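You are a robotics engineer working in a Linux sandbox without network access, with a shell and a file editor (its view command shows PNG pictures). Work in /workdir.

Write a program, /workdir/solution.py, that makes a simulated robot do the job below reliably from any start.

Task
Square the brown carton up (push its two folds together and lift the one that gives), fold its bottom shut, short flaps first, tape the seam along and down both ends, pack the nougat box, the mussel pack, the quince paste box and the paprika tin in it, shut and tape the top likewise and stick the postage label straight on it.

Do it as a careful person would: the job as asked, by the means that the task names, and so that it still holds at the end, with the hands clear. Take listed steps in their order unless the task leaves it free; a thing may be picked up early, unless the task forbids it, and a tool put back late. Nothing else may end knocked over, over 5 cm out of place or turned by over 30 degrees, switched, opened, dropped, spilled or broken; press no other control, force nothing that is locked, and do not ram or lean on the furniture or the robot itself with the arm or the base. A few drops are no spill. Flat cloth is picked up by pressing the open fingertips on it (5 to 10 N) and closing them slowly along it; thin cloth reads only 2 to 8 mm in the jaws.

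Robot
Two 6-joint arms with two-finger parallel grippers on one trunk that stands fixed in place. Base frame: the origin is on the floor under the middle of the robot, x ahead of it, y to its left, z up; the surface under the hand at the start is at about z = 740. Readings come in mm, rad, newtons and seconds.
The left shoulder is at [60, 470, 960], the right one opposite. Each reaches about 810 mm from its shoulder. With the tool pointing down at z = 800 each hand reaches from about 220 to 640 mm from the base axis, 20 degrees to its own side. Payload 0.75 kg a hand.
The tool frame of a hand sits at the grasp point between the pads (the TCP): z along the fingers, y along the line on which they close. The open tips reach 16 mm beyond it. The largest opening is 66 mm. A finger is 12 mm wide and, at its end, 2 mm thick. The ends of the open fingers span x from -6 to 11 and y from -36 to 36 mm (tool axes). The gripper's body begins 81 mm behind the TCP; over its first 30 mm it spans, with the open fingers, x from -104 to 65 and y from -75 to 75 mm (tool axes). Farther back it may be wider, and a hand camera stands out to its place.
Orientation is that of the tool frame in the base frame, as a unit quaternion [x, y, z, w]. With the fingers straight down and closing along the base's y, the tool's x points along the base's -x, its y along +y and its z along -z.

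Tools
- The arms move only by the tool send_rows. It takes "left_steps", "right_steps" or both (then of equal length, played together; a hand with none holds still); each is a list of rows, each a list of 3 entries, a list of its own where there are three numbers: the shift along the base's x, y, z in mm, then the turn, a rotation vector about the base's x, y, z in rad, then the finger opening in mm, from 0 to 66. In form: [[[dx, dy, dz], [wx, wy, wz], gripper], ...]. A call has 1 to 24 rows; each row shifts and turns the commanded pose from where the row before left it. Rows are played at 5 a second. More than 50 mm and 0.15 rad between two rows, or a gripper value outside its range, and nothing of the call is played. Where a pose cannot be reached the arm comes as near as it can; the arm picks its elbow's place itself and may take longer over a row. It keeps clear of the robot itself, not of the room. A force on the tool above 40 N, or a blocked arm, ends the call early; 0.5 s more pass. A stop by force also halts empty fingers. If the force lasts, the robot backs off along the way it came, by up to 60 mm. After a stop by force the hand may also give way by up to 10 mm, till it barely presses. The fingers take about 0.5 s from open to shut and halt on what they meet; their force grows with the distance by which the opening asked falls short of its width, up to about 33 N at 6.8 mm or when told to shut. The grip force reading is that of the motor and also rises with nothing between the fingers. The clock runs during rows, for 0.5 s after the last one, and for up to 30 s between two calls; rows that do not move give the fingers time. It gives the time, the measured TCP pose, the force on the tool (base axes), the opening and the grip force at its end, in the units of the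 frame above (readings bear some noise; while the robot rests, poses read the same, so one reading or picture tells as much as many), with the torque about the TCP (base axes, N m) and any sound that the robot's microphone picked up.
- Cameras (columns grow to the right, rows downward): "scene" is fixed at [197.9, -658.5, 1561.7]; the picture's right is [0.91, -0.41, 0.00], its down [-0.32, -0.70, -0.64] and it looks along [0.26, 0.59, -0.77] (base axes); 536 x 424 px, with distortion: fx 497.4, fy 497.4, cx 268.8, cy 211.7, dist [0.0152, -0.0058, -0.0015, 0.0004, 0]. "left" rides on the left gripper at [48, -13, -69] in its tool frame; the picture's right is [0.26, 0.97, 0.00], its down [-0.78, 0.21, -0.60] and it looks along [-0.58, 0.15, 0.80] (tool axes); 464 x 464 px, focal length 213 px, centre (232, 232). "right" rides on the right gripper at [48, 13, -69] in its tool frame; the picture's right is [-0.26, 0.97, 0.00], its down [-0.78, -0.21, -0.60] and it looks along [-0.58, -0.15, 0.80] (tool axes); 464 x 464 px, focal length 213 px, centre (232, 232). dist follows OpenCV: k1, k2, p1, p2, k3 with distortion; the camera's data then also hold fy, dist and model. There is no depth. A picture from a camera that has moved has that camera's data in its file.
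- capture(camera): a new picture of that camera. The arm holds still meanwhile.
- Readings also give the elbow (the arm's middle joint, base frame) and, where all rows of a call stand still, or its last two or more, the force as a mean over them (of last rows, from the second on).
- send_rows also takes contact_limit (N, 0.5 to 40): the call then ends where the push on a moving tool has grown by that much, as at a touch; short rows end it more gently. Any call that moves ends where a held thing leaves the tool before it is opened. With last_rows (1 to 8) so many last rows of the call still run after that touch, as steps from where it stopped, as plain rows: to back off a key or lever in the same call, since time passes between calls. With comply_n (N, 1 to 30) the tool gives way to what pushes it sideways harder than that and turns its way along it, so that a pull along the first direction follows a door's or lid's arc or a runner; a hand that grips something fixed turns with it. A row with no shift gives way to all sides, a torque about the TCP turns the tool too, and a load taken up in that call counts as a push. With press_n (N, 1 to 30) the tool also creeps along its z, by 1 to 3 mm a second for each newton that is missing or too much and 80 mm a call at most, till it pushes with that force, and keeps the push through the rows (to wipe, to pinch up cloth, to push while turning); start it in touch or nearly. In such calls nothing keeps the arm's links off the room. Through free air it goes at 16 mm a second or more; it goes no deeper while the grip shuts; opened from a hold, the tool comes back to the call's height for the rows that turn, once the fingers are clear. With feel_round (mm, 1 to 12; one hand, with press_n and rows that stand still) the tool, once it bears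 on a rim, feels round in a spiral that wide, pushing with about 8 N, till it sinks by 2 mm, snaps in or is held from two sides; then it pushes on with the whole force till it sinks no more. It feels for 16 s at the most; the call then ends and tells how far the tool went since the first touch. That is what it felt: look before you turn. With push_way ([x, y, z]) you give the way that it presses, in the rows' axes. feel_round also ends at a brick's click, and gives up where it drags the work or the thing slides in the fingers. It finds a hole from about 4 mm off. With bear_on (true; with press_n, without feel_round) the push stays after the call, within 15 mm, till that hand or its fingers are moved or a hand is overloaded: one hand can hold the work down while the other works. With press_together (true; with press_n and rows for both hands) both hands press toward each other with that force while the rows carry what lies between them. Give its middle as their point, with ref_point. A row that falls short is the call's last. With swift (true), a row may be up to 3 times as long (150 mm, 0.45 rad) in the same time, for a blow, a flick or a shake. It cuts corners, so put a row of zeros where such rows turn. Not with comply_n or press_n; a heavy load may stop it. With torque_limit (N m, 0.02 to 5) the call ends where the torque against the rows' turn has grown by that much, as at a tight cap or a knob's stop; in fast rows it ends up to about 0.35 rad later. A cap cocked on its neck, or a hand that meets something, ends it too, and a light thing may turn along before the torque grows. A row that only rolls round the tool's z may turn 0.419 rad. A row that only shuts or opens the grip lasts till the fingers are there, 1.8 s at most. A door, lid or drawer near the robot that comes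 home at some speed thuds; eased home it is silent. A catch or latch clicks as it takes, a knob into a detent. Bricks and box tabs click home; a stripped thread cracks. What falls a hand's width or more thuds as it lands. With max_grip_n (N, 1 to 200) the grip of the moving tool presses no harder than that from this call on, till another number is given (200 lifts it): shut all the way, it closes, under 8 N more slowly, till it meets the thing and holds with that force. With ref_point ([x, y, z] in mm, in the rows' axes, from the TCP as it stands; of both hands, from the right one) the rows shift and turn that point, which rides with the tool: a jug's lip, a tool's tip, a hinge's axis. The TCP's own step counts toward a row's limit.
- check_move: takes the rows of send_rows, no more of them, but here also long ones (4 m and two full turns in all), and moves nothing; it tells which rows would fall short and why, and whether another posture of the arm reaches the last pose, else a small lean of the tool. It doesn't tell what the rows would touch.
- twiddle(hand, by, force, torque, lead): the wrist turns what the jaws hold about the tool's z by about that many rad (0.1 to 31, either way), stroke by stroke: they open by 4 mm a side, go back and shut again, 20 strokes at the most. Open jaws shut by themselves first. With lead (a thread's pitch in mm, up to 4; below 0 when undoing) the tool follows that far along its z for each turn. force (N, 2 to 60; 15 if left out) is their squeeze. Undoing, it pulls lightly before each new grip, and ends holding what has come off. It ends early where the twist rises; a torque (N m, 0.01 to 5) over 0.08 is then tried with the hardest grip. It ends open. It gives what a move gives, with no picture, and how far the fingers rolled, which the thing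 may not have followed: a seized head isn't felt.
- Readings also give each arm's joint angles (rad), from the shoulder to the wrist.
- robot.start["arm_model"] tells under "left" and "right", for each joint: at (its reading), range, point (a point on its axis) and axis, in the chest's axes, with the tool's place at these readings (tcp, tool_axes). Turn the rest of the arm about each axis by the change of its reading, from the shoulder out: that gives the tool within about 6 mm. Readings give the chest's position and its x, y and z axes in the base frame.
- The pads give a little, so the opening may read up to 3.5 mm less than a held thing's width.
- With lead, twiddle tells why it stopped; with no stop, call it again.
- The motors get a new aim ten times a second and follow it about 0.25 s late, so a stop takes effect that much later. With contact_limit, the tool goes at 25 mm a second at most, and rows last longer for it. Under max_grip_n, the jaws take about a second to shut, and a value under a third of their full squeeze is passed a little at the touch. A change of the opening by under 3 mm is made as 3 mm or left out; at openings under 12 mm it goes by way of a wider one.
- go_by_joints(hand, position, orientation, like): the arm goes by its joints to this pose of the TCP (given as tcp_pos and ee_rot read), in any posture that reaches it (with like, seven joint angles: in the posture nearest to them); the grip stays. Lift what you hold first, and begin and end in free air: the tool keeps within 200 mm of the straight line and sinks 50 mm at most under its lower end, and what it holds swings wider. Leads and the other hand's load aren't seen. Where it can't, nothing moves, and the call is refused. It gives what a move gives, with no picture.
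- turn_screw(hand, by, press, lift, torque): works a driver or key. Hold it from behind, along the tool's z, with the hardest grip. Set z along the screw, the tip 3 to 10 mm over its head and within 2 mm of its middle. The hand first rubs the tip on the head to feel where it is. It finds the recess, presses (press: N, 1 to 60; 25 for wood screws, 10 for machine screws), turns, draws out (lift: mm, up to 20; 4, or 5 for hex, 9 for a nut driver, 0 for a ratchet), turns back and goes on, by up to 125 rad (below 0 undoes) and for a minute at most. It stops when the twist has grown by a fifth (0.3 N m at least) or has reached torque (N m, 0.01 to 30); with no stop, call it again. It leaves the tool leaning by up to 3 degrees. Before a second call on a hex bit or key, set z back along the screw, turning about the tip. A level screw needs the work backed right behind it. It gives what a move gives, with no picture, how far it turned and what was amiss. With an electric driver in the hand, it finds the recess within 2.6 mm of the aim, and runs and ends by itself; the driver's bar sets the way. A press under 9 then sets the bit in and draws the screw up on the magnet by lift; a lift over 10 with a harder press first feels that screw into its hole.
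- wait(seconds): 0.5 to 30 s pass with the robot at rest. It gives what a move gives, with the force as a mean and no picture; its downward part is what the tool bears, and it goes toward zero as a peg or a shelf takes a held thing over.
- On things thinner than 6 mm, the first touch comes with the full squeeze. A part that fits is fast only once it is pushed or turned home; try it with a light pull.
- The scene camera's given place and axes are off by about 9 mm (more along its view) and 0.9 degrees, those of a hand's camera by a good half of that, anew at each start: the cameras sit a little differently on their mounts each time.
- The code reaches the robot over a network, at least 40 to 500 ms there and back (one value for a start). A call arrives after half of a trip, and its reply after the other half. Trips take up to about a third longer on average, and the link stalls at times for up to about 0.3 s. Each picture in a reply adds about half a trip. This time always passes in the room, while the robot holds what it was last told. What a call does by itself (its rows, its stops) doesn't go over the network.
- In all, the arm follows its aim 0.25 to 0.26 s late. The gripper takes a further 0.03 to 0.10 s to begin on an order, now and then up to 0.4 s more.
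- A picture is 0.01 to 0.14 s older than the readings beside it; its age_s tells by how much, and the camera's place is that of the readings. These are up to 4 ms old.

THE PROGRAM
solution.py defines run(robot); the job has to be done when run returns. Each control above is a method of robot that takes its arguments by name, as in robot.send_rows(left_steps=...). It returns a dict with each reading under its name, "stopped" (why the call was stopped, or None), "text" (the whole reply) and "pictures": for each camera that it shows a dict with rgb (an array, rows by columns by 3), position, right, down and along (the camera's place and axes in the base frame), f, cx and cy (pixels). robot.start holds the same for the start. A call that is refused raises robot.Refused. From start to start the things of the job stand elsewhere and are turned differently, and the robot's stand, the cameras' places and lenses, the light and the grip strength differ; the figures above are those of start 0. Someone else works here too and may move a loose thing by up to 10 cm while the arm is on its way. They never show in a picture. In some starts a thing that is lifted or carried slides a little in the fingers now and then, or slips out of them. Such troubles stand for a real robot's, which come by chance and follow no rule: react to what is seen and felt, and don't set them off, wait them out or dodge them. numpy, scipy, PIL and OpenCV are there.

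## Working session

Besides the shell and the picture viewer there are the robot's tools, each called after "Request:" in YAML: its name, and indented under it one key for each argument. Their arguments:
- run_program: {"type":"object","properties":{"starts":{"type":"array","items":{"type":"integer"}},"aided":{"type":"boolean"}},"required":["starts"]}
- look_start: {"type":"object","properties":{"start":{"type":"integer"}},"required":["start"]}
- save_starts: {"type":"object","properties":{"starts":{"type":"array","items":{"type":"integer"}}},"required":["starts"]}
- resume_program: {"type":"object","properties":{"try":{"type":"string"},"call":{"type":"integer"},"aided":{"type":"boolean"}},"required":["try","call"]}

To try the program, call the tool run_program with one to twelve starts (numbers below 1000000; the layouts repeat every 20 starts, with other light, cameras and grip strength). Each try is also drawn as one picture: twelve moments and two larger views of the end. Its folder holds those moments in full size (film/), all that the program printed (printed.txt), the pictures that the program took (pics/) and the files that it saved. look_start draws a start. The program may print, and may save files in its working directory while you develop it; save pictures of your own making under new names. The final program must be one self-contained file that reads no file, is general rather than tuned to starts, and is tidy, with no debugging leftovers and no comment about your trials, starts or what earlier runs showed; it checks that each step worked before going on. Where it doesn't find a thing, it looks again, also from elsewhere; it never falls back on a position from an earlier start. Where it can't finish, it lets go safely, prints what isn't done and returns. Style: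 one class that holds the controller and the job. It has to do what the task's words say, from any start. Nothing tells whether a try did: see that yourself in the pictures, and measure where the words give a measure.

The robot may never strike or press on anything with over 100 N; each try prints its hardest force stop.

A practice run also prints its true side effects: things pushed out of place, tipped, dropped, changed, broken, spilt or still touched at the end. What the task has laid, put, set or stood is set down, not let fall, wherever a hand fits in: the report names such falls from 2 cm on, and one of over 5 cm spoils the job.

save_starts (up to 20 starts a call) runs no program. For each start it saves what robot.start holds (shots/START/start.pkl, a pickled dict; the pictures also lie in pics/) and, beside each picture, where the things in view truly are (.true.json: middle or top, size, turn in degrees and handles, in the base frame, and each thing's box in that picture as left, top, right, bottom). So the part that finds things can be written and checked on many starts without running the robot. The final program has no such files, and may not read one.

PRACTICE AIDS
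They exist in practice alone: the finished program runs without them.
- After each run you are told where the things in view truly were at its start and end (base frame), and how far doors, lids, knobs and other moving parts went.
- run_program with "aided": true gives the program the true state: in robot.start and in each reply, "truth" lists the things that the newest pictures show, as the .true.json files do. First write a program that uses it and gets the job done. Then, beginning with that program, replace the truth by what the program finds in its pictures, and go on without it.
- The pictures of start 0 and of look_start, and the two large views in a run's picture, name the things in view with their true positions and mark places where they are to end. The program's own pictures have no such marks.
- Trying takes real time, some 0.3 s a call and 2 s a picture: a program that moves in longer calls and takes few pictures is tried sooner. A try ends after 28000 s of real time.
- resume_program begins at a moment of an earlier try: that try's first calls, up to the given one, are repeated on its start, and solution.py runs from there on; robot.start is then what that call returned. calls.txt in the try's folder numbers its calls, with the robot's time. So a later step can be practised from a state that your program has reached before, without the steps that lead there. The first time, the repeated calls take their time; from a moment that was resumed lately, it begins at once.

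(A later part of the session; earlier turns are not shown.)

```bash
cd /workdir; cat src/00_head.py src/10_math.py src/20_motion.py
```

```text
"""Squares up a flat carton, shuts and tapes its bottom, packs it, seals it and labels it.

Lengths are in mm and poses are true poses in the base frame: the joint readings plus
offsets that the program finds from its own pictures.
"""
import itertools
from contextlib import suppress
from types import SimpleNamespace as Record

import cv2
import numpy as np
from scipy.sparse.csgraph import dijkstra
from scipy.spatial.transform import Rotation

X, Y, Z = np.eye(3)
SIDE = {"left": -1.0, "right": 1.0}
OTHER = {"left": "right", "right": "left"}
CAMERAS = ("left", "right", "scene")
TABLE = 740.0

# The arms.
LOW = np.array([-3.054, -1.815, 0.035, -3.054, -1.832, -3.054])
HIGH = np.array([3.054, 1.221, 3.106, 3.054, 2.199, 3.054])
UPPER_ARM, ELBOW_BEND, FOREARM, HAND = np.hypot(300, 60), np.arctan2(60, 300), 300.0, 199.7
STIFFNESS = np.array([200.0, 300.0, 300.0, 100.0, 100.0, 30.0])
JOINT_COST = np.array([1.5, 1.5, 1.2, 0.6, 0.7, 0.5])
TIP = np.array([0.0, 0.0, 16.0])
OPEN = 66.0
ANCHOR = 24.0  # the force with which one hand holds the carton down while the other tapes it

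# The first look round: where each hand's camera goes, the spot of the table it looks at, and its roll.
SURVEY = {"left": [(350, 0, 1000, 450, 200, 0), (300, 400, 1050, 400, 150, -30), (300, 0, 1000, 400, -200, -30),
                   (330, 100, 1120, 560, 0, 0), (380, 50, 1000, 400, -150, 150), (350, 50, 1000, 400, 200, 150),
                   (380, 220, 1120, 450, 100, 120), (500, 350, 1000, 450, 200, 30), (250, 100, 1000, 450, 200, 90),
                   (330, 250, 1150, 480, 150, 0)],
          "right": [(350, 0, 1000, 450, -200, 0), (400, -150, 1000, 500, 50, 30), (350, -100, 1000, 400, 100, 150),
                    (350, -150, 1000, 500, 0, -120), (250, -350, 1000, 450, -450, 120),
                    (500, -400, 1050, 400, -200, -90), (480, -300, 1000, 400, -500, -90),
                    (250, -600, 1050, 450, -500, 30), (330, -450, 1130, 500, -400, -60), (330, -200, 1130, 520, -200, 0)]}

# The carton: its inner size, its flaps and its board. Walls go front, right, back, left; ends go bottom, top.
LENGTH, WIDTH, FLAP, BOARD = 210.0, 145.0, 73.0, 3.7
FRONT, RIGHT, BACK, LEFT = range(4)
BOTTOM, TOP = range(2)
HINGE = (48.5, 45.0, 48.5, 45.0)
HALF_LONG, HALF_WIDE = LENGTH / 2 + BOARD, WIDTH / 2 + BOARD
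LIKELY, SURE = 0.26, 0.33  # how well its edges show where the carton is taken to be

# The other things: sizes, and the tones (with their spread) that they show against white.
GOODS = {"nougat box": ((135, 52, 22), "cream"), "mussel pack": ((100, 56, 28), "blue"),
         "quince paste box": ((70, 50, 36), "yellow"), "paprika tin": ((48, 38, 66), "red")}
SLOTS = {"nougat box": (-63, 0), "mussel pack": (65, 0), "quince paste box": (0, 28), "paprika tin": (0, -40)}
LABEL, FEEDER, TRAY = (114, 76), (118, 120, 75), 8.0
GUN_GRIP, ROLLER = np.array([-52.0, -18.0, -9.0]), np.array([141.5, -50.5, 0.0])
COLOURS = {"wood": ((-0.37, 0.25, 0.33), (0.4, 0.06, 0.08)), "card": ((-0.24, 0.16, 0.32), (0.4, 0.04, 0.07)),
           "white": ((0.1, 0, 0), (0.3, 0.04, 0.05)), "cream": ((0.1, 0.04, 0.09), (0.3, 0.04, 0.045)),
           "blue": ((-0.5, -0.27, -0.36), (0.6, 0.16, 0.17)), "yellow": ((-0.1, 0.11, 1.1), (0.5, 0.12, 0.45)),
           "red": ((-0.7, 0.9, 0.2), (0.6, 0.3, 0.3)), "orange": ((-0.5, 0.37, 0.72), (0.5, 0.12, 0.25)),
           "slate": ((-0.85, -0.05, -0.09), (0.4, 0.07, 0.09))}

def vec(*values):
    return np.array(values, float)


def norm(v):
    return np.linalg.norm(v, axis=-1)


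def unit(v):
    v = np.asarray(v, float)
    return v / norm(v)[..., None]


def wrap(angle, period=2 * np.pi):
    return (angle + period / 2) % period - period / 2


def turn(rotvec):
    rotvec = np.asarray(rotvec, float)
    return Rotation.from_rotvec(rotvec.reshape(-1, 3)).as_matrix().reshape(rotvec.shape + (3,))


def spin(axis, degrees):
    return turn(np.radians(degrees)[..., None] * unit(axis))


def rotvec(rot):
    return Rotation.from_matrix(rot.reshape(-1, 3, 3)).as_rotvec().reshape(rot.shape[:-1])


def heading(v):
    return np.degrees(np.arctan2(v[1], v[0]))


def frame(z, x=None, y=None):
    """The rotation with this z axis and its x (or y) axis as near as can be to the one given."""
    z = unit(z)
    x = np.cross(y, z) if x is None else np.asarray(x, float)
    x = unit(x - z * (x * z).sum(-1, keepdims=True))
    return np.stack([x, np.cross(z, x), z + 0 * x], -1)


def about(axis, angle):
    """Rotations about a coordinate axis (0, 1 or 2), for an array of angles in rad."""
    rot = np.zeros(np.shape(angle) + (3, 3))
    i, j = (axis + 1) % 3, (axis + 2) % 3
    rot[..., axis, axis] = 1
    rot[..., i, i] = rot[..., j, j] = np.cos(angle)
    rot[..., j, i] = np.sin(angle)
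    rot[..., i, j] = -rot[..., j, i]
    return rot


def shoulder(hand):
    return vec(60, -470 * SIDE[hand], 960)


def links(hand, q):
    """Elbow, wrist, TCP and tool rotation for joint angles q (any number of them at once)."""
    s = SIDE[hand]
    base = about(2, s * q[..., 0])
    elbow = shoulder(hand) + UPPER_ARM * (base @ about(1, q[..., 1] + ELBOW_BEND))[..., 2]
    fore = base @ about(1, q[..., 1] + q[..., 2])
    wrist = elbow + FOREARM * fore[..., 2]
    rot = fore @ about(2, s * q[..., 3]) @ about(1, q[..., 4]) @ about(2, s * q[..., 5])
    return elbow, wrist, wrist + HAND * rot[..., 2], rot


def forward(hand, q):
    return links(hand, q)[2:]


def inverse(hand, pos, rot, flipped=False):
    """Joint angles for tool poses, NaN where the pose is too far."""
    s = SIDE[hand]
    w = pos - HAND * rot[..., 2] - shoulder(hand)
    cos = ((w * w).sum(-1) - UPPER_ARM ** 2 - FOREARM ** 2) / (2 * UPPER_ARM * FOREARM)
    bend = np.arccos(np.clip(cos, -1, 1))
    q1 = np.arctan2(w[..., 1], w[..., 0])
    q2 = (np.arctan2(np.hypot(w[..., 0], w[..., 1]), w[..., 2]) - ELBOW_BEND
          - np.arctan2(FOREARM * np.sin(bend), UPPER_ARM + FOREARM * np.cos(bend)))
    q3 = bend + ELBOW_BEND
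    m = np.swapaxes(about(2, q1) @ about(1, q2 + q3), -1, -2) @ rot
    q4 = wrap(s * np.arctan2(m[..., 1, 2], m[..., 0, 2]) + np.pi * flipped)
    q5 = np.arccos(np.clip(m[..., 2, 2], -1, 1)) * (-1 if flipped else 1)
    q6 = wrap(s * np.arctan2(m[..., 2, 1], -m[..., 2, 0]) + np.pi * flipped)
    q = np.stack([s * q1, q2, q3, q4, q5, q6], -1)
    return np.where(np.abs(cos)[..., None] <= 1, q, np.nan)


def joint_drag(hand, q):
    """How far each joint sags under the arm's weight, and how far its friction makes it trail (rad)."""
    elbow, wrist, _, rot = links(hand, q)
    lever = 0.35 * elbow + 0.65 * wrist + 32 * rot[:, 2] - shoulder(hand)
    weight = np.hypot(lever[0], lever[1]) / 400
    return vec(0, 26 * weight, 4, 0, 1, 0) / 1000, vec(3.6, 7.5 + 13 * weight, 7.2, 3.6, 4.5, 4.3) / 1000


def joint_give(hand, q, force, point):
    """How far the joints give when a point of the tool (in its own frame) pushes with a force."""
    pos, rot = forward(hand, np.vstack([q, q + 1e-5 * np.eye(6)]))
    places = pos + rot @ point
    return (places[1:] - places[0]) @ force / 1e-2 / STIFFNESS


def between(start, end, count):
    """Poses after start up to end, in count even steps."""
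    part = np.arange(1, count + 1)[:, None] / count
    swing = rotvec(end[1] @ start[1].T)
    return start[0] + part * (end[0] - start[0]), turn(part * swing) @ start[1]


def stacked(path):
    """Turns a list of waypoints, each with the poses of all options, into poses [option, waypoint]."""
    return [np.stack(column, 1) for column in zip(*path)]


def box(centre, size, rot=None, corner=0.0):
    """A box whose edges along its z are rounded by corner."""
    return Record(centre=np.array(centre, float), half=np.array(size, float) / 2,
                  rot=np.eye(3) if rot is None else rot, corner=corner)


def box_distance(b, points):
    def outside(s, t):
        return np.hypot(np.maximum(s, 0), np.maximum(t, 0)) + np.minimum(np.maximum(s, t), 0)

    d = np.abs((points - b.centre) @ b.rot) - b.half
    return outside(outside(d[..., 0] + b.corner, d[..., 1] + b.corner) - b.corner, d[..., 2])


def gun_boxes(pos, rot):
    """The tape gun's roll, handle and head; its x points from the handle to the roller."""
    parts = {"gun roll": ((35, 9, 0), (108, 108, 58), 54), "gun handle": ((-87, -18, -3), (134, 24, 34), 0),
             "gun head": ((112, -30, 0), (84, 66, 58), 20)}
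    return {name: box(pos + rot @ vec(*at), size, rot, corner) for name, (at, size, corner) in parts.items()}


def fill(b, radius):
    """Balls (x, y, z, radius) that roughly fill a box."""
    radius = min(radius, max(b.half.min(), 5.0))
    spans = np.maximum(b.half - radius, 0)
    axes = [np.linspace(-s, s, int(np.ceil(s / radius * 1.2)) + 1) for s in spans]
    points = np.array(list(itertools.product(*axes))) @ b.rot.T + b.centre
    return np.column_stack([points, np.full(len(points), radius)])


def apart(centres, radii, theirs, their_radii):
    """How far sets of balls stay from one other set."""
    flat = centres.reshape(-1, 3)
    near = ((theirs > flat.min(0) - 140) & (theirs < flat.max(0) + 140)).all(-1)
    theirs = theirs[near]
    square = (centres ** 2).sum(-1)[..., None] - 2 * centres @ theirs.T + (theirs ** 2).sum(-1)
    return (np.sqrt(np.maximum(square, 0)) - radii[:, None] - their_radii[near]).min((-1, -2), initial=100)


def hand_balls(hand, opening):
    """Balls that fill the fingers, and balls that fill the rest of the hand, in the tool frame."""
    fingers, body = [], []
    for side in (-1, 1):
        for z in (15, 6, -4, -15, -27, -40):
            radius, half = 1 + (16 - z) * 0.197, 5 + (16 - z) * 0.41
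            fingers += [(x * (half - radius), side * (opening / 2 + radius), z, radius) for x in (-1, 0, 1)]
        body += [(x, side * (opening / 2 + 12), -64, 14) for x in (-9, 9)]
        body += [(-95, side * 15, -107, 10), (-95, side * 15, -133, 10)]
    body += [(x, y, -91, 12) for x in (-24, 14) for y in np.linspace(-64, 64, 7)]
    body += [(x, 13 * SIDE[hand], -84, 16) for x in (34, 51)]
    body += [(x, 0, -120, 25) for x in (-45, -78)]
    body += [(0, 0, z, 35) for z in (-120, -155, -190, -220)]
    return np.array(fingers, float), np.array(body, float)


class Packer:
    """The arms' controller, the eyes and the job."""

    def __init__(self, robot):
        self.robot = robot
        self.now = robot.start
        self.rng = np.random.default_rng(0)
        self.offset = {h: np.zeros(6) for h in SIDE}
        self.grip = {h: OPEN for h in SIDE}
        self.load = {h: np.zeros((0, 4)) for h in SIDE}
        self.point = {h: TIP for h in SIDE}
        self.aim, self.slip, self.trim, self.push, self.sent = {}, {}, {}, {}, {}
        for hand in SIDE:
            self.restart(hand)
        self.table, self.table_edge = TABLE, 0.0
        self.world = {"stand": box((0, 0, 730), (350, 1400, 200))}
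        self.errors = {camera: np.zeros(12) for camera in CAMERAS}
        self.mount, self.white, self.things, self.held, self.homes = {}, {}, {}, {}, {}
        self.troubles = RuntimeError, robot.Refused
        self.carton, self.taped, self.sealed, self.passed, self.inside = None, set(), set(), [], []
        self.heard = ""

    # ------------------------------------------------------------------ readings

    def call(self, name, **arguments):
        reply = getattr(self.robot, name)(**arguments)
        if "t" in reply:
            self.now = reply
            self.heard += str(reply.get("heard", ""))
        return reply

    def reading(self, hand):
        """The joint angles as read, freed of their noise by the steadier reading of the tool's pose."""
        rough = np.delete(np.array(self.now[hand + "_joint angles"], float), 2)
        fine = inverse(hand, *self.read_pose(hand), rough[4] < 0)
        return fine if np.abs(fine - rough).max() < 0.02 else rough

    def read_pose(self, hand):
        return (np.array(self.now[hand + "_tcp_pos"], float),
                Rotation.from_quat(self.now[hand + "_ee_rot"]).as_matrix())

    def joints(self, hand):
        return self.reading(hand) + self.offset[hand]

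    def pose(self, hand):
        """Where the tool is."""
        return forward(hand, self.joints(hand))

    def goal(self, hand):
        """Where the tool was last told to be."""
        return forward(hand, self.aim[hand] + self.offset[hand])

    def tip(self, hand):
        """Where the point that the hand works with is."""
        pos, rot = self.pose(hand)
        return pos + rot @ self.point[hand]

    def gap(self, hand):
        return self.now[hand + "_finger_gap"]

    def pushing(self):
        return tuple(hand for hand in SIDE if self.push[hand].any())

    def restart(self, hand):
        """Takes the arm to be told to stay where it is, as it is after a stop."""
        self.aim[hand] = self.reading(hand)
        self.slip[hand], self.trim[hand], self.push[hand] = np.zeros(6), np.zeros(6), np.zeros(3)
        self.sent[hand] = forward(hand, self.aim[hand] - joint_drag(hand, self.aim[hand])[0])

    # ------------------------------------------------------------------ moving

    def command(self, hand, q):
        """Aims at true joint angles q and gives the angles to command for them."""
        aim = q - self.offset[hand]
        step = aim - self.aim[hand]
        sag, friction = joint_drag(hand, aim)
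        self.slip[hand] = np.clip(self.slip[hand] + step / 0.001, -1, 1)
        self.trim[hand] = self.trim[hand] * np.exp(-np.abs(step) / 0.25)
        self.aim[hand] = aim
        give = joint_give(hand, q, self.push[hand], self.point[hand]) if self.push[hand].any() else 0
        return aim - sag + self.slip[hand] * friction + self.trim[hand] + give

    def follow(self, paths, grips=None, pushes=None, **options):
        """Plays joint paths (one row each entry) of one or both hands.

        On the way, the force that a hand pushes with changes evenly to the one in pushes, and stays.
        """
        self.grip.update(grips or {})
        rows = {hand: [] for hand in paths}
        count = max(map(len, paths.values()))
        for i in range(count):
            for hand, force in (pushes or {}).items():
                self.push[hand] = self.push[hand] + (force - self.push[hand]) / (count - i)
            poses = {h: forward(h, self.command(h, path[min(i, len(path) - 1)])) for h, path in paths.items()}
            size = max(max(norm(pos - self.sent[h][0]) / 49, norm(rotvec(rot @ self.sent[h][1].T)) / 0.147)
                       for h, (pos, rot) in poses.items())
            for hand, pose in poses.items():
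                for pos, rot in zip(*between(self.sent[hand], pose, int(size) + 1)):
                    shift = np.round(pos - self.sent[hand][0], 1)
                    swing = np.round(rotvec(rot @ self.sent[hand][1].T), 3)
                    self.sent[hand] = self.sent[hand][0] + shift, turn(swing) @ self.sent[hand][1]
                    rows[hand].append([shift.tolist(), swing.tolist(), float(self.grip[hand])])
        for first in range(0, len(rows[hand]), 24):
            reply = self.call("send_rows", **{h + "_steps": r[first:first + 24] for h, r in rows.items()}, **options)
            short = [h for h in paths if any(key.startswith(h + " hand out of reach") for key in reply)]
            if reply["stopped"] or short:
                for hand in SIDE if reply["stopped"] else paths:
                    self.restart(hand)
                raise RuntimeError(reply["stopped"] or f"the {short[0]} hand fell short")

    def solve(self, hand, pos, rot):
        """The joint path for a row of tool poses, in the wrist's present posture."""
        path = inverse(hand, np.asarray(pos, float), rot, self.aim[hand][4] + self.offset[hand][4] < 0)
        if np.isnan(path).any():
            raise RuntimeError(f"the {hand} hand cannot reach")
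        return path

    def glide(self, ways, step=25.0, **options):
        """Moves hands in step with each other along straight lines through their lists of poses."""
        last, paths = {hand: self.goal(hand) for hand in ways}, {hand: [] for hand in ways}
        for poses in zip(*ways.values()):
            poses = dict(zip(ways, poses))
            count = max(max(norm(pos - last[h][0]) / step, norm(rotvec(rot @ last[h][1].T)) / 0.1, 1)
                        for h, (pos, rot) in poses.items())
            for hand, pose in poses.items():
                paths[hand] += list(self.solve(hand, *between(last[hand], pose, int(np.ceil(count - 1e-6)))))
            last = poses
        self.follow(paths, **options)

    def trace(self, strokes, marks, step=25.0, **options):
        """Moves hands through some waypoints of their strokes."""
        self.glide({s.hand: [(s.pos[j], s.rot[j]) for j in marks] for s in strokes}, step, **options)

    def shift(self, hand, *moves, step=25.0, **options):
        pos, rot = self.goal(hand)
        self.glide({hand: [(pos + move, rot) for move in np.cumsum(moves, 0)]}, step, **options)

    def press(self, pushes, rows=4):
        """Changes the forces that hands push with where they are."""
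        self.follow({h: [self.aim[h] + self.offset[h]] * rows for h in pushes}, pushes=pushes)

    def set_grip(self, hand, opening, rows=3, **options):
        self.follow({hand: [self.aim[hand] + self.offset[hand]] * rows}, {hand: opening}, **options)

    def settle(self, *hands, tolerance=2.0):
        """Nudges hands in free air until they stand where they were told to."""
        for _ in range(3):
            paths = {}
            for hand in hands:
                if norm(self.pose(hand)[0] - self.goal(hand)[0]) > tolerance:
                    error = self.reading(hand) - self.aim[hand]
                    error = np.where(np.abs(error) > vec(1.5, 1.5, 2, 4, 4, 6) / 1000, np.clip(error, -0.04, 0.04), 0)
                    way = np.where(error == 0, self.slip[hand], -np.sign(error))
                    # A joint that must turn back is led short, so that it does not overshoot.
                    short = 0.2 * (way - self.slip[hand]) * joint_drag(hand, self.aim[hand])[1]
                    self.trim[hand], self.slip[hand] = self.trim[hand] - error - short, way
                    paths[hand] = [self.aim[hand] + self.offset[hand]] * 2
            if not paths:
                return
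            self.follow(paths)

    # ------------------------------------------------------------------ planning

    def balls(self, hand, q, opening=None):
        """Centres and radii of balls that fill the arm, and how many of them (the first) may touch things."""
        fingers, body = hand_balls(hand, self.grip[hand] if opening is None else opening)
        local = np.vstack([self.load[hand], fingers, body])
        elbow, wrist, pos, rot = links(hand, q)
        part = np.linspace(0, 0.85, 6)[:, None]
        centres = np.concatenate([pos[..., None, :] + local[:, :3] @ np.swapaxes(rot, -1, -2),
                                  elbow[..., None, :] + part * (wrist - elbow)[..., None, :]], -2)
        return centres, np.r_[local[:, 3], np.full(6, 38.0)], len(local) - len(body)

    def clearance(self, hand, q, opening=None, touch=(), ignore=(), other=None):
        """How far the arm stays from everything at each of the joint vectors q.

        The fingers and what they hold may meet the things named in touch. The other arm is taken
        to stand at the joint angles other, or where it is.
        """
        centres, radii, soft = self.balls(hand, q, opening)
        lowest, highest = centres.reshape(-1, 3).min(0) - 100, centres.reshape(-1, 3).max(0) + 100
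        room = np.full(q.shape[:-1], 60.0)
        for name, b in self.world.items():
            span = np.abs(b.rot) @ b.half
            if name.startswith(tuple(ignore)) or (b.centre + span < lowest).any() or (b.centre - span > highest).any():
                continue
            first = soft if name.startswith(tuple(touch)) else 0
            room = np.minimum(room, (box_distance(b, centres[..., first:, :]) - radii[first:]).min(-1))
        if "arm" not in ignore:
            theirs, their_radii, _ = self.balls(OTHER[hand], self.joints(OTHER[hand]) if other is None else other)
            room = np.minimum(room, apart(centres, radii, theirs, their_radii) - 10)
        return room

    def choose(self, hand, pos, rot, cost=0.0, want=20.0, least=3.0, leap=(), opening=OPEN, touch=(), ignore=(),
               beside=None):
        """Picks the best of several strokes, given as poses [option, waypoint].

        Gives a record with the option's index, its poses, its joint angles and its strain (lower is
        better). From the waypoints in leap, the arm will travel to the next by any way. Meanwhile,
        the other hand may go through the stroke beside.
        """
        pos, rot = np.broadcast_arrays(np.asarray(pos, float)[..., None], rot)
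        pos = pos[..., 0]
        count = len(pos)
        q = np.concatenate([inverse(hand, pos, rot, flipped) for flipped in (False, True)])
        read = q - self.offset[hand]
        slack = np.minimum(read - LOW, HIGH - read).min((-1, -2))
        slack = np.minimum(slack, q[..., 2].min(-1) - ELBOW_BEND - 0.38)
        slack = np.minimum(slack, np.abs(read[..., 4]).min(-1) - 0.15)
        steps = np.abs(np.diff(q, axis=1))
        jump = np.delete(steps, list(leap), 1).max((-1, -2), initial=0)
        way_there = 0.3 * np.abs(q[:, 0] - self.joints(hand)) @ JOINT_COST
        score = (np.tile(cost + np.zeros(count), 2) + 10 * np.maximum(0.3 - slack, 0) + way_there
                 + 0.3 * steps[:, list(leap)].sum(1) @ JOINT_COST)
        order = [i for i in np.argsort(score) if slack[i] > 0.05 and jump[i] < 1.2 and score[i] < np.inf][:1200]
        best = None
        for first in range(0, len(order), 24):
            some = np.array(order[first:first + 24])
            if best and score[some[0]] > best.score:
                break
            room = self.clearance(hand, q[some], opening, touch, ignore + ("arm",)).min(-1)
            if beside and room.max() > least:
                mine, theirs = self.balls(hand, q[some], opening), self.balls(beside.hand, beside.q, beside.opening)
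                for j in range(0, len(beside.q), len(beside.q) // 6 + 1):
                    room = np.minimum(room, apart(mine[0][:, j], mine[1], theirs[0][j], theirs[1]) - 5)
            total = np.where(room > least, score[some] + 0.4 * np.maximum(want - room, 0), np.inf)
            k = np.argmin(total)
            if total[k] < (best.score if best else np.inf):
                index = some[k] % count
                best = Record(hand=hand, index=index, q=q[some[k]], pos=pos[index].copy(), rot=rot[index],
                              score=total[k], strain=total[k] - way_there[some[k]], opening=opening)
        if not best:
            raise RuntimeError(f"the {hand} hand cannot get there")
        return best

    def route(self, hand, start, end, margin=25.0, **contact):
        """Joint waypoints from start to end that keep clear of everything, by a margin if they can."""
        ends = np.array([start, end])
        end_points = forward(hand, ends)[0]
        end_room = np.minimum(self.clearance(hand, ends, **contact), 0.8 * margin) - 3

        def clear(q):
            away = norm(forward(hand, q)[0][:, None] - end_points) + 60 * norm((q[:, None] - ends)[..., 3:])
            return self.clearance(hand, q, **contact) > np.minimum(end_room + margin * away / 125, margin).min(-1)

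        def passable(a, b):
            return clear(np.linspace(a, b, int(np.abs(b - a) @ JOINT_COST / 0.07) + 3)).all()

        if passable(start, end):
            return [end]
        nodes = [start, end]
        for q in ends:
            pos, rot = forward(hand, q)
            ways = [Z, -rot[:, 2], unit(Z - rot[:, 2] + 1e-6), unit(shoulder(hand) + 400 * Z - pos)]
            lifted = pos + np.array([way * far for way in ways for far in (40, 90, 160, 250)])
            nodes += list(inverse(hand, lifted, np.broadcast_to(rot, (len(lifted), 3, 3)), q[4] < 0))
        nodes = np.array([q for q in nodes if not np.isnan(q).any()])
        for spread in (0.15, 0.3, 0.5):
            a, b = (nodes[self.rng.integers(len(nodes), size=90)] for _ in range(2))
            mixed = a + self.rng.random((90, 1)) * (b - a) + self.rng.normal(0, spread, (90, 6))
            mixed[:, 1] -= self.rng.random(90) * 2 * spread
            extra = np.vstack([nodes[2:], mixed])
            read = extra - self.offset[hand]
            extra = extra[((read > LOW + 0.08) & (read < HIGH - 0.08)).all(-1) & (extra[:, 2] > 0.4)]
            nodes = np.vstack([ends, extra[clear(extra)]])
            length = norm((nodes[:, None] - nodes) * JOINT_COST) + 0.15
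            length[0, 1] = length[1, 0] = np.inf
            passed = set()
            for _ in range(150):
                far, before = dijkstra(length + 0.15 * length ** 2, indices=1, return_predecessors=True)
                if np.isinf(far[0]):
                    break
                chain = [0]
                while chain[-1] != 1:
                    chain.append(before[chain[-1]])
                for i, j in zip(chain, chain[1:]):
                    if (i, j) not in passed and not passable(nodes[i], nodes[j]):
                        length[i, j] = length[j, i] = np.inf
                        break
                    passed.add((i, j))
                else:
                    return list(nodes[chain[1:]])
        if margin > 8:
            return self.route(hand, start, end, margin / 2, **contact)
        raise RuntimeError(f"no clear way for the {hand} arm")

    def by_joints(self, hand, q, depth=0):
        """One straight move in joint space, for where rows would meet the wrist's singularity."""
        before = self.aim[hand], self.slip[hand], self.trim[hand]
        command = self.command(hand, q)
        pos, rot = forward(hand, command)
        try:
            reply = self.call("go_by_joints", hand=hand, position=pos.tolist(), like=np.insert(command, 2, 0).tolist(),
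                              orientation=Rotation.from_matrix(rot).as_quat().tolist())
        except self.robot.Refused as refusal:
            self.aim[hand], self.slip[hand], self.trim[hand] = before
            if depth == 3:
                raise RuntimeError(str(refusal)) from refusal
            middle = (self.aim[hand] + self.offset[hand] + q) / 2
            if abs(middle[4]) < 0.15:
                middle[4] = np.copysign(0.15, middle[4])
            self.by_joints(hand, middle, depth + 1)
            self.by_joints(hand, q, depth + 1)
            return
        self.sent[hand] = pos, rot
        if reply["stopped"]:
            for h in SIDE:
                self.restart(h)
            raise RuntimeError(reply["stopped"])

    def pass_through(self, hand, waypoints, grips, pace):
        last, path = self.aim[hand] + self.offset[hand], []
        for q in waypoints:
            wrist = vec(last[4], q[4]) - self.offset[hand][4]
            if wrist[0] * wrist[1] < 0 or np.abs(wrist).min() < 0.14:
                if path:
                    self.follow({hand: path}, grips)
                self.by_joints(hand, q)
                path = []
            else:
                pos, rot = forward(hand, np.linspace(last, q, 11))
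                rows = max(norm(np.diff(pos, axis=0)).max() * 10 / 45, np.abs(q - last).max() / 0.16,
                           norm(rotvec(rot[1:] @ np.swapaxes(rot[:-1], 1, 2))).max() * 10 / 0.135)
                path += list(np.linspace(last, q, int(rows / pace) + 2)[1:])
            last = q
        self.follow({hand: path + [last]}, grips)
        if np.abs(self.joints(hand) - last).max() > 0.1:
            self.restart(hand)
            raise RuntimeError(f"the {hand} arm did not arrive")

    def travel(self, hand, end, grip=None, pace=1.0):
        """Takes the arm through free air to the joint angles end."""
        grip = self.grip[hand] if grip is None else grip
        if grip != self.grip[hand] and self.clearance(hand, self.joints(hand), OPEN) < 5:
            self.travel(hand, end, None, pace)
            self.set_grip(hand, grip)
            return
        for tries_left in (2, 1, 0):
            waypoints = self.route(hand, self.aim[hand] + self.offset[hand], end, opening=max(grip, self.grip[hand]))
            try:
                self.pass_through(hand, waypoints, {hand: grip}, pace)
                return
            except RuntimeError:
                if not tries_left or (hand in self.held and self.gap(hand) < 10):
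                    raise

    def rest(self, hand):
        self.travel(hand, inverse(hand, vec(280, -520 * SIDE[hand], 1050), frame(-Z, x=-X)))

    def begin(self, *strokes, busy=(), pace=1.0):
        """Takes hands to the starts of their strokes; an arm that is in the way, and not busy, makes room."""
        for stroke in strokes:
            other = OTHER[stroke.hand]
            way = stroke.q if len(strokes) == 1 else stroke.q[:1]
            if other not in busy and self.clearance(stroke.hand, way, ignore=tuple(self.world)).min() < 25:
                self.rest(other)
            self.travel(stroke.hand, stroke.q[0], None if stroke.hand in self.held else stroke.opening, pace)
            busy += (stroke.hand,)
```

```bash
cd /workdir; cat src/15_carton.py src/17_fit.py src/30_eyes.py
```

```text
def tilted(tilt, azimuth):
    """The direction that leans from straight down by tilt toward azimuth (degrees)."""
    t, a = np.radians(np.broadcast_arrays(tilt, azimuth))
    return np.stack([np.sin(t) * np.cos(a), np.sin(t) * np.sin(a), -np.cos(t)], -1)


def grid(*axes):
    return [values.ravel() for values in np.meshgrid(*axes, indexing="ij")]


def changed(record, **changes):
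    return Record(**{**vars(record), **changes})


def picked(record, which):
    """Some of the entries of a record of arrays."""
    return Record(**{key: values[which] for key, values in vars(record).items()})


def wall(carton, index):
    """A wall's inner middle, its direction round the carton, its outward normal and its length.

    The carton's x runs along the front wall and its y from the bottom to the top; its angle is
    that of the fold between the front and the left wall, near 0 when flat and 90 when square.
    """
    u, axis, n = carton.rot.T
    e = u * np.cos(np.radians(carton.angle)) + n * np.sin(np.radians(carton.angle))
    along, middle, length = [(u, -e * WIDTH, LENGTH), (e, u * LENGTH, WIDTH),
                             (-u, e * WIDTH, LENGTH), (-e, -u * LENGTH, WIDTH)][index]
    return Record(middle=carton.pos + middle / 2, along=along, out=np.cross(axis, along), length=length)


def flap(carton, end, index, angle=None):
    """The root of a flap's inner face, the way from there to its edge and its outward normal, folded in by angle."""
    w, up = wall(carton, index), carton.rot[:, 1] * (2 * end - 1)
    angle = np.radians(carton.flaps[end, index] if angle is None else angle)
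    way, out = up * np.cos(angle) - w.out * np.sin(angle), w.out * np.cos(angle) + up * np.sin(angle)
    return Record(hinge=w.middle + HINGE[index] * up + BOARD / 2 * (w.out - out), along=w.along, length=w.length - 4,
                  way=way, out=out)


def carton_boxes(carton):
    boxes = {}
    for index in range(4):
        w = wall(carton, index)
        boxes[f"carton wall {index}"] = box(w.middle + w.out * BOARD / 2, (w.length, 2 * HINGE[index], BOARD),
                                            frame(w.out, x=w.along))
        for end in (BOTTOM, TOP):
            f = flap(carton, end, index)
            boxes[f"carton flap {end}{index}"] = box(f.hinge + f.way * FLAP / 2 + f.out * BOARD / 2,
                                                     (f.length, FLAP, BOARD), frame(f.out, x=f.along))
    return boxes


def carton_points(carton):
    """Points along the rims of a carton's panels."""
    rim = np.array([(x, y, 0) for x in np.linspace(-1, 1, 7) for y in (-1, 1)] + [(-1, 0, 0), (1, 0, 0)])
    return np.vstack([b.centre + rim * b.half @ b.rot.T for b in carton_boxes(carton).values()])


def turned(carton, rot, centre=None):
    """The carton turned about its middle, or about another point."""
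    centre = carton.pos if centre is None else centre
    return changed(carton, pos=centre + rot @ (carton.pos - centre), rot=rot @ carton.rot)


def set_on(carton, height):
    """The carton with its lowest point at a height."""
    lowest = min(b.centre[2] - np.abs(b.rot[2]) @ b.half for b in carton_boxes(carton).values())
    return changed(carton, pos=carton.pos + (height - lowest) * Z)


def tipped(carton):
    """The ways in which a carton may lie once it has tipped over one of its lower edges."""
    ways = []
    for way in (sign * axis for axis in carton.rot.T if abs(axis[2]) < 0.5 for sign in (1, -1)):
        reach = ((carton_points(carton) - carton.pos) @ way).max()
        edge = carton.pos * [1, 1, 0] + reach * way + carton_points(carton)[:, 2].min() * Z
        ways.append(turned(carton, spin(np.cross(Z, way), 90), edge))
    return ways


def put_at(carton, x, y, yaw):
    """The carton moved over the table, with its long walls along yaw or the reverse, whichever is nearer."""
    rot = spin(Z, wrap(yaw - heading(carton.rot[:, 0]), 180)) @ carton.rot
    return changed(carton, pos=vec(x, y, carton.pos[2]), rot=rot)


def on_the_way(start, end, part):
    return changed(turned(start, turn(part * rotvec(end.rot @ start.rot.T))), pos=start.pos + part * (end.pos - start.pos))


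def folded(carton, end, angles):
    """The carton with some flaps of one end at other angles."""
    flaps = carton.flaps.copy()
    flaps[end, list(angles)] = list(angles.values())
    return changed(carton, flaps=flaps)


def upper_end(carton):
    return TOP if carton.rot[2, 1] > 0 else BOTTOM


def lid(carton):
    """The middle of a standing carton's upper face, the seam's way ahead, and the way to its left."""
    ahead = carton.rot[:, 0] * np.sign(carton.rot[0, 0])
    return carton.pos + Z * (HINGE[FRONT] + BOARD / 2), ahead, np.cross(Z, ahead)


def top_spots(carton):
    """Places on the upper face of a flat or a shut carton that bear a fingertip."""
    up = np.argmax(np.abs(carton.rot[2]))
    half = vec(165, 108, BOARD) if carton.angle < 20 else vec(HALF_LONG, HINGE[FRONT] + BOARD / 2, HALF_WIDE)
    half[np.arange(3) != up] -= 20 * (carton.angle >= 20)
    parts = np.insert(np.column_stack(grid(*[np.linspace(-1, 1, 5)] * 2)), up, np.sign(carton.rot[2, up]), axis=1)
    return carton.pos + parts * half @ carton.rot.T


def long_sides(carton):
    """The long wall on each hand's side."""
    left = FRONT if wall(carton, FRONT).out @ lid(carton)[2] > 0 else BACK
    return {"left": left, "right": 2 - left}


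def tool_options(tilts, azimuths):
    """Tool rotations that lean toward azimuths, either way up, with the tilt, azimuth and roll of each."""
    tilt, azimuth, roll = grid(tilts, azimuths, [0, 180])
    return frame(tilted(tilt, azimuth), x=-Z) @ spin(Z, roll), tilt, azimuth, roll


def touching(point, normal, rot, gap=0.0):
    """The TCP where the fingertips touch a face at point."""
    corners = np.array([(x, y * (gap / 2 + 2), 0) for x in (-6, 7) for y in (-1, 1)])
    return point - rot @ TIP + normal * np.max(-(normal @ rot) @ corners.T, -1)[..., None]


def crowding(hand, pos, rot, carton):
    """The cost of tool poses at which the hand, but for its fingers, comes near a carton."""
    body = hand_balls(hand, 0)[1]
    centres = pos[..., None, :] + body[:, :3] @ np.swapaxes(rot, -1, -2)
    room = np.min([(box_distance(b, centres) - body[:, 3]).min(-1) for b in carton_boxes(carton).values()], 0)
    return np.where(room > 2, np.maximum(12 - room, 0) / 4, np.inf)


def on_flap(f, side, rot, reach=52.0):
    """The TCP where shut fingers meet a flap's outer (side 1) or inner face, with their tips or their flank."""
    normal, fingers = side * f.out, rot[..., 2]
    slope = np.minimum(np.arctan2(-fingers @ normal, -fingers @ f.way) - np.radians(22), 0)[..., None]
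    edge = f.hinge + f.out * BOARD * (side > 0) + FLAP * f.way
    return touching(edge - (FLAP - reach) * (f.way * np.cos(slope) + normal * np.sin(slope)), normal, rot)


def astride(f, skew, roll):
    """Tool rotations with the fingers on both sides of a flap, skewed in its plane."""
    skew = np.radians(skew)[:, None]
    return frame(f.along * np.sin(skew) - f.way * np.cos(skew), y=f.out) @ spin(Z, roll)


def box_grips(size, pitches, offsets, rolls=(0,), skews=(0,)):
    """Tool poses, in the axes of a box that stands on its origin, that take it by its long sides; and their cost.

    Fingers that come rolled or skewed turn the box as they shut: held is the pose that is likely afterward.
    """
    pitch, offset, roll, skew, flip = grid(pitches, offsets, rolls, skews, [0, 180])
    slope = np.radians(np.abs(roll))
    height = np.minimum(size[2] - max(13, size[2] / 3) + 6 * np.abs(np.sin(np.radians(pitch))),
                        size[2] - 7 - (size[1] / 2 + 8) * np.tan(slope))
    tips = np.outer(offset, X) + np.outer(height, Z)
    rot, held = (spin(Z, flip + part * skew) @ spin(X, part * roll) @ spin(Y, pitch) @ frame(-Z, x=-X) for part in (1, 0.4))
    cost = np.abs(pitch) / 15 + np.abs(offset) / 12 + np.abs(roll) / 5 + np.abs(skew) / 6
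    return picked(Record(pos=tips - rot @ TIP, rot=rot, held_pos=tips - held @ TIP, held_rot=held, cost=cost),
                  height > OPEN / 2 * np.sin(slope))


def gun_hold():
    """How the tool is turned in the gun's own axes while it holds the handle."""
    return frame(tilted(45, 0), x=X)


def gun_load():
    return np.vstack([fill(b, 20) for b in gun_boxes(-GUN_GRIP @ gun_hold(), gun_hold().T).values()])


def gun_pose(carton, along, above, lean):
    """The tool pose that has the gun's roller at a place over the seam, with the gun leaning back by lean."""
    top, ahead, left = lid(carton)
    rot = spin(-left, float(lean)) @ np.column_stack([-Z, ahead, -left])
    return top + along * ahead + above * Z + rot @ (GUN_GRIP - ROLLER), rot @ gun_hold()


def carton_shape(carton):
    """The edges of a carton as it is folded, with its origin below its middle at zero height."""
    carton, edges = changed(carton, pos=carton.pos * Z), []
    for index in range(4):
        w = wall(carton, index)
        corners = w.middle + np.outer([-0.5, 0.5, 0.5, -0.5], w.along * w.length)
        corners += np.outer([-1, -1, 1, 1], carton.rot[:, 1] * HINGE[index])
        edges += [strokes(corners + face, np.roll(corners, 1, 0) + face, 14) for face in (0, BOARD * w.out)]
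        edges += [flap_edges(carton, end, index, rim=carton.flaps[end, index] < 80 or index % 2) for end in (BOTTOM, TOP)]
    return Record(boxes=list(carton_boxes(carton).values()), edges=np.vstack(edges), spots=np.zeros((0, 9)))


def flap_edges(carton, end, index, angle=None, rim=True):
    """The edges of both faces of a flap; the rim of a long flap that is shut may lie under tape."""
    f = flap(carton, end, index, angle)
    root = f.hinge + np.outer((-0.5, 0.5), f.along * f.length)
    edge = root + FLAP * f.way
    starts, ends = np.array([root[0], edge[1], edge[0]][:2 + rim]), np.array([edge[0], root[1], edge[1]][:2 + rim])
    return np.vstack([strokes(starts + face, ends + face, 14) for face in (0, BOARD * f.out)])


def fit_flaps(carton, end, views):
    """The carton with the flaps of one end at the angles at which their edges show best."""
    angles = np.arange(-69, 118, 3.0)
    for index in (FRONT, BACK, RIGHT, LEFT):
        if index % 2 and carton.flaps[end, [FRONT, BACK]].max() > 35:
            break
        edges = np.array([flap_edges(carton, end, index, angle) for angle in angles])
        others = [b for name, b in carton_boxes(carton).items() if name != f"carton flap {end}{index}"]
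        score = 0.07 * np.exp(-((angles - carton.flaps[end, index]) / 20) ** 2)
        for view in views:
            votes, known = edge_votes(view, edges[..., :3], edges[..., 3:], 1)
            score += ((votes - 0.15 * known) * ~hidden(edges[..., :3], view.pos, others)).mean(-1) / len(views)
        carton = folded(carton, end, {index: angles[np.argmax(score)]})
    return carton


def fit_carton(guess, views, reach=24.0, swing=12.0, loose=(), shear=0.0):
    """The carton that fits the views best near a guess, and how well it fits.

    Where one of the ends in loose is up, its flaps may stand at other angles than guessed. The
    folds may be off by up to shear degrees.
    """
    def at(carton, place):
        return changed(turned(carton, spin(Z, place[3])), pos=place[:3] + carton.pos * Z)

    def polish(carton, first):
        fit = refine(carton_shape(carton), vec(*carton.pos[:2], 0, 0), views, first=first)
        return changed(at(carton, fit.place), score=fit.edge)

    def sheared(carton, by):
        lowest = carton_points(carton)[:, 2].min()
        carton = changed(carton, angle=carton.angle + by)
        carton = turned(carton, spin(Z, by / 3 * carton.rot[2, 1]))
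        return changed(carton, pos=carton.pos + (lowest - carton_points(carton)[:, 2].min()) * Z)

    shifts, starts = np.arange(-reach, reach + 1, 8.0), []
    places = np.column_stack(grid(guess.pos[0] + shifts, guess.pos[1] + shifts, [0], np.arange(-swing, swing + 1, 4.0)))
    for by in np.arange(-(shear // 10), shear // 10 + 1) * 10:
        carton = sheared(guess, by)
        shape = carton_shape(carton)
        shape.edges = shape.edges[::3]
        edge = agreement(shape, places, views, 0, vec(*guess.pos[:2], 0, 0))[0]
        for _ in range(3):
            place = places[np.argmax(edge)]
            starts.append((edge.max(), at(carton, place)))
            edge[(norm(places[:, :2] - place[:2]) < 14) & (np.abs(places[:, 3] - place[3]) < 9)] = -1
    fits = []
    for _, carton in sorted(starts, key=lambda start: -start[0])[:3]:
        carton = polish(carton, 0)
        for step in (4.0, 1.5):
            if upper_end(guess) in loose and abs(guess.rot[2, 1]) > 0.9:
                carton = fit_flaps(changed(carton, flaps=guess.flaps), upper_end(guess), views)
            carton = max([polish(sheared(carton, by), 1) for by in ((0, -step, step) if shear else (0,))],
                         key=lambda fit: fit.score)
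        fits.append(carton)
    return max(fits, key=lambda fit: fit.score)
    # ------------------------------------------------------------------ looking

    def view(self, camera, picture):
        """A picture with its camera's data, and with the parts that show the robot's arms marked."""
        focal, centre = vec(picture["f"], picture.get("fy", picture["f"])), vec(picture["cx"], picture["cy"])
        pos, rot = vec(*picture["position"]), np.column_stack([picture[axis] for axis in ("right", "down", "along")])
        view = Record(camera=camera, rgb=picture["rgb"], focal=focal, centre=centre, mount=(pos, rot))
        inside = np.ones(view.rgb.shape[:2], np.float32)
        if "dist" in picture:
            lens = np.array([[focal[0], 0, centre[0]], [0, focal[1], centre[1]], [0, 0, 1]]), vec(*picture["dist"])
            view.rgb, inside = cv2.undistort(view.rgb, *lens), cv2.erode(cv2.undistort(inside, *lens), np.ones((7, 7)))
        if camera in SIDE:
            tool_pos, tool_rot = self.read_pose(camera)
            view.mount, view.joints = ((pos - tool_pos) @ tool_rot, tool_rot.T @ rot), self.reading(camera)
        view.pos, view.rot = true_camera(view, self.errors[camera])
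        balls = []
        for hand in SIDE:
            centres, radii, _ = self.balls(hand, self.joints(hand), self.gap(hand))
            upper_arm = np.linspace(shoulder(hand), links(hand, self.joints(hand))[0], 8)
            balls += [np.column_stack([centres, 1.05 * radii + 3]), np.insert(upper_arm, 3, 55, axis=1)]
        balls = np.vstack(balls)
        view.clear = open_sight(view, balls[:, :3], balls[:, 3]) * (inside > 0.99)
        return self.develop(view) if self.white else view

    def develop(self, view):
        view.pos, view.rot = true_camera(view, self.errors[view.camera])
        white, gain = self.white[view.camera]
        view.tone = (tones(view.rgb) - white) * gain
        view.edges = edge_fields(view)
        return view

    def snapshot(self, camera):
        return self.view(camera, self.call("capture", camera=camera)["pictures"][camera])

    def camera_poses(self, hand, eye, rot):
        """The tool poses that put a hand's camera at places."""
        rot = rot @ self.mount[hand][1].T
        return eye - rot @ self.mount[hand][0], rot

    def peek(self, hand, target, azimuth, elevation=55.0, distance=300.0):
        """Takes a picture of target from about that side of it and that far off."""
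        aside, higher, roll = grid([-40, -20, 0, 20, 40], [-12, 0, 12, 24], np.arange(0, 360, 30))
        ways = tilted(np.maximum(90 - elevation - higher, 5), azimuth + aside + 180)
        rot = frame(ways, x=np.cross(ways, Z)) @ spin(Z, roll) @ spin(-X, 16)
        pos, rot = self.camera_poses(hand, target - distance * ways, rot)
        stroke = self.choose(hand, pos[:, None], rot[:, None], np.abs(aside) / 30 + np.abs(higher) / 15, 40, 15)
        self.begin(stroke, busy=self.pushing())
        return self.snapshot(hand)

    def look(self, target, attempt=0, hands=SIDE, distance=300.0):
        """Pictures of a place from the hands that are free and can get there, and from the scene camera."""
        views = []
        for hand in hands:
            if hand not in self.held and not self.push[hand].any():
                azimuth = 180 + SIDE[hand] * (55, 100, 20)[attempt % 3]
                try:
                    views.append(self.peek(hand, target, azimuth, (55, 62, 70)[attempt % 3], distance))
                except RuntimeError:
                    continue
        return views + [self.snapshot("scene")]

    def survey(self):
        """Looks all over the table, and learns from the pictures how the joints and the cameras are off."""
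        self.world["unknown table"] = box((600, 0, TABLE + 40), (2000, 2400, 170))
        self.world["unknown back"] = box((800, 0, TABLE + 110), (400, 2400, 330))
        for hand in SIDE:
            self.mount[hand] = self.view(hand, self.robot.start["pictures"][hand]).mount
            self.by_joints(hand, self.joints(hand))
        self.rest("right")
        views = []
        for hand in SIDE:
            for *eye, x, y, roll in SURVEY[hand]:
                rot = frame(vec(x, y, TABLE) - eye, y=-X) @ spin(Z, roll)
                self.travel(hand, inverse(hand, *self.camera_poses(hand, vec(*eye), rot)))
                views.append(self.snapshot(hand))
            self.rest(hand)
        views.append(self.snapshot("scene"))
        self.errors = calibrate(views, matches(views))
        self.offset = {hand: self.errors[hand][:6] for hand in SIDE}
        self.white = {camera: colour_cast([v for v in views if v.camera == camera]) for camera in CAMERAS}
        del self.world["unknown table"], self.world["unknown back"]
        self.map_table([self.develop(view) for view in views])

    def map_table(self, views):
        """Finds everything on the table."""
        def find(shape, low, high, z, yaws, tries=4):
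            return search(shape, views, low, high, self.table + z, np.arange(*yaws), tries)

        shapes = {name: solid(*GOODS[name]) for name in GOODS}
        fits = {name: find(shape, (180, -250), (720, 500), TRAY, (0, 180, 15)) for name, shape in shapes.items()}
        heights = [refine(shapes[name], fit.place, views, True, 1).place[2] - TRAY for name, fit in fits.items()]
        shapes["label"], shapes["gun"] = label_shape(), gun_shape()
        fits["label"] = find(shapes["label"], (180, -250), (720, 500), TRAY + FEEDER[2], (0, 360, 12))
        heights += [refine(shapes["label"], fits["label"].place, views, True, 1).place[2] - TRAY - FEEDER[2]] * 2
        fits["gun"] = find(shapes["gun"], (250, -850), (680, -250), TRAY + 29, (0, 360, 10))
        self.table = np.median(heights)
        self.world["table"] = box((600, 0, self.table - 50), (2000, 2400, 100))
        for name, fit in fits.items():
            fit = refine(shapes[name], fit.place + (self.table - TABLE) * vec(0, 0, 1, 0), views, first=1)
            self.note(name, shapes[name], fit.place)
        middle = np.mean([self.things[name].place[:2] for name in (*GOODS, "label")], 0)
        for name, size, near in (("board of goods", (235, 330, TRAY), middle),
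                                 ("board of gun", (330, 160, TRAY), self.things["gun"].place[:2])):
            place = find(tray_shape(size), near - 60, near + 60, 0, (0, 180, 6), 8).place
            self.world[name] = box(place[:3] + TRAY / 2 * Z, size, spin(Z, place[3]))
        basin = find(tray_shape((220, 300, 70), "yellow"), (600, -600), (950, 500), 0, (-30, 30, 6))
        if basin.edge > 0.25:
            for name, size in (("basin", (225, 305, 75)), ("basin cloth", (170, 200, 120))):
                self.world[name] = box(basin.place[:3] + size[2] / 2 * Z, size, spin(Z, basin.place[3]))
        leaflet = find(leaflet_shape(), (480, -600), (850, 300), 0, (-30, 30, 5))
        if leaflet.edge > 0.3:
            self.world["leaflet"] = leaflet_box(leaflet.place)
        self.table_edge = find(table_edge_shape(), (100, -200), (400, -199), 0, (0, 1)).place[0]
        self.place_flat(find(flat_shape(), (250, -550), (680, 150), 0, (0, 360, 6)))

    def note(self, name, shape, place):
        """Records where a thing is."""
        self.things[name] = Record(shape=shape, place=place)
        pos, rot = place[:3], spin(Z, place[3])
        if name == "gun":
            self.world.update(gun_boxes(pos, rot))
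        elif name == "label":
            self.world["label"] = box(pos, (*LABEL, 1), rot)
            if pos[2] < self.table + TRAY + FEEDER[2] + 8:
                self.world["feeder"] = box(pos + rot @ vec(26, 0, -FEEDER[2] / 2), FEEDER, rot)
        else:
            self.world[name] = box(pos + shape.boxes[0].centre, 2 * shape.boxes[0].half, rot)

    def spot(self, name, views):
        """Finds a thing again in some views, where it was or not far off; gives how far it has moved, or None."""
        thing = self.things[name]
        fit = refine(thing.shape, thing.place, views)
        if fit.edge < 0.5 or fit.colour < 0.1:
            near = thing.place[:2]
            other = search(thing.shape, views, near - 130, near + 130, thing.place[2], np.arange(0, 360, 12))
            fit = max(fit, other, key=lambda fit: fit.score)
        if fit.edge < 0.38 or fit.colour < 0.1 or fit.score < 0.55:
            return None
        self.note(name, thing.shape, fit.place)
        return norm(fit.place[:2] - thing.place[:2]) + abs(wrap(fit.place[3] - thing.place[3], 180))

    def find_again(self, name, near=None):
        """Looks for a thing from one side after another until it is found."""
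        views = []
        for attempt in range(3):
            views += self.look(self.things[name].place[:3], attempt)
            if self.spot(name, views) is not None:
                return
        raise RuntimeError(f"the {name} is not to be found")

    def imagine(self, carton):
        self.world.update(carton_boxes(carton))
        for name in self.inside:
            place, size = self.slot(carton, name), self.size_of(name)
            self.world["carton with " + name] = box(place[:3] + size[2] / 2 * Z, size, spin(Z, place[3]))

    def believe(self, carton):
        self.carton = carton
        self.imagine(carton)

    def place_flat(self, fit):
        self.believe(Record(pos=fit.place[:3] + BOARD * Z, rot=spin(Z, fit.place[3]), angle=0.0, flaps=np.zeros((2, 4))))

    def see_flat(self):
        """Finds the carton while it lies flat; tells whether it does."""
        near, views = self.carton.pos[:2], []
        for attempt in range(2):
            views += self.look(vec(*near, self.table), attempt, distance=340)
            yaws = heading(self.carton.rot[:, 0]) + np.arange(-48, 49, 6)
            fit = search(flat_shape(), views, near - 130, near + 130, self.table, yaws)
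            if fit.edge > 0.42 and fit.colour > 0.2:
                self.place_flat(fit)
                return True
        return False

    def see_carton(self, guess=None, hands=SIDE, **freedom):
        """Finds the carton, which should be much like the guess."""
        self.believe(set_on(guess or self.carton, self.table))
        views = []
        for attempt, (reach, swing) in enumerate(((64 if len(self.taped) > 1 else 24, 12), (72, 28))):
            views += self.look(self.carton.pos + 30 * Z, attempt, hands, 320)
            carton = self.match_carton([self.carton], views, reach=reach, swing=swing, **freedom)
            if carton.score > (LIKELY if attempt else SURE):
                self.believe(carton)
                return carton
        raise RuntimeError("the carton is not as it should be")

    def check_carton(self, views):
        """Raises an error if the views show the carton elsewhere than it is thought to be."""
        carton = self.match_carton([self.carton], views, reach=0, swing=0)
        if carton.score < LIKELY:
            other = self.match_carton([self.carton], views, reach=112, swing=20)
            carton = other if other.score > carton.score + 0.1 else carton
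        if carton.score > SURE and norm(carton_points(carton) - carton_points(self.carton)).mean() > 9:
            self.believe(carton)
            raise RuntimeError("the carton has moved")

    def see_anyhow(self, before):
        """Finds the carton when it may be as it was before a step, or as it should be after it, or have fallen."""
        guesses = [self.carton] + [before] * (before is not self.carton)
        if any(guess.angle < 60 and abs(guess.rot[2, 1]) < 0.5 for guess in guesses) and self.see_flat():
            return
        guesses = [set_on(changed(guess, angle=max(guess.angle, 45.0)), self.table) for guess in guesses]
        fallen = [set_on(way, self.table) for way in tipped(guesses[-1])]
        freedom = dict(loose={BOTTOM, TOP} - self.taped, shear=20 * (before.flaps[BOTTOM].max() < 60))
        self.world["carton somewhere"] = box(before.pos, (300, 300, 2 * (self.table + 250 - before.pos[2])))
        views = []
        try:
            for attempt, (reach, swing) in enumerate(((48, 12), (96, 28), (136, 44))):
                views += self.look(before.pos * [1, 1, 0] + (self.table + 100) * Z, attempt, distance=360)
                best = self.match_carton(guesses, views, reach=reach, swing=swing, **freedom)
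                if attempt and best.score < SURE:
                    other = self.match_carton(fallen, views, reach=reach, swing=swing)
                    best = other if other.score > best.score + 0.04 else best
                if best.score > (SURE, SURE, LIKELY)[attempt]:
                    self.believe(best)
                    return
        finally:
            del self.world["carton somewhere"]
        raise RuntimeError("the carton is not to be found")

    @staticmethod
    def match_carton(guesses, views, **freedom):
        return max((fit_carton(guess, views, **freedom) for guess in guesses), key=lambda fit: fit.score)
```

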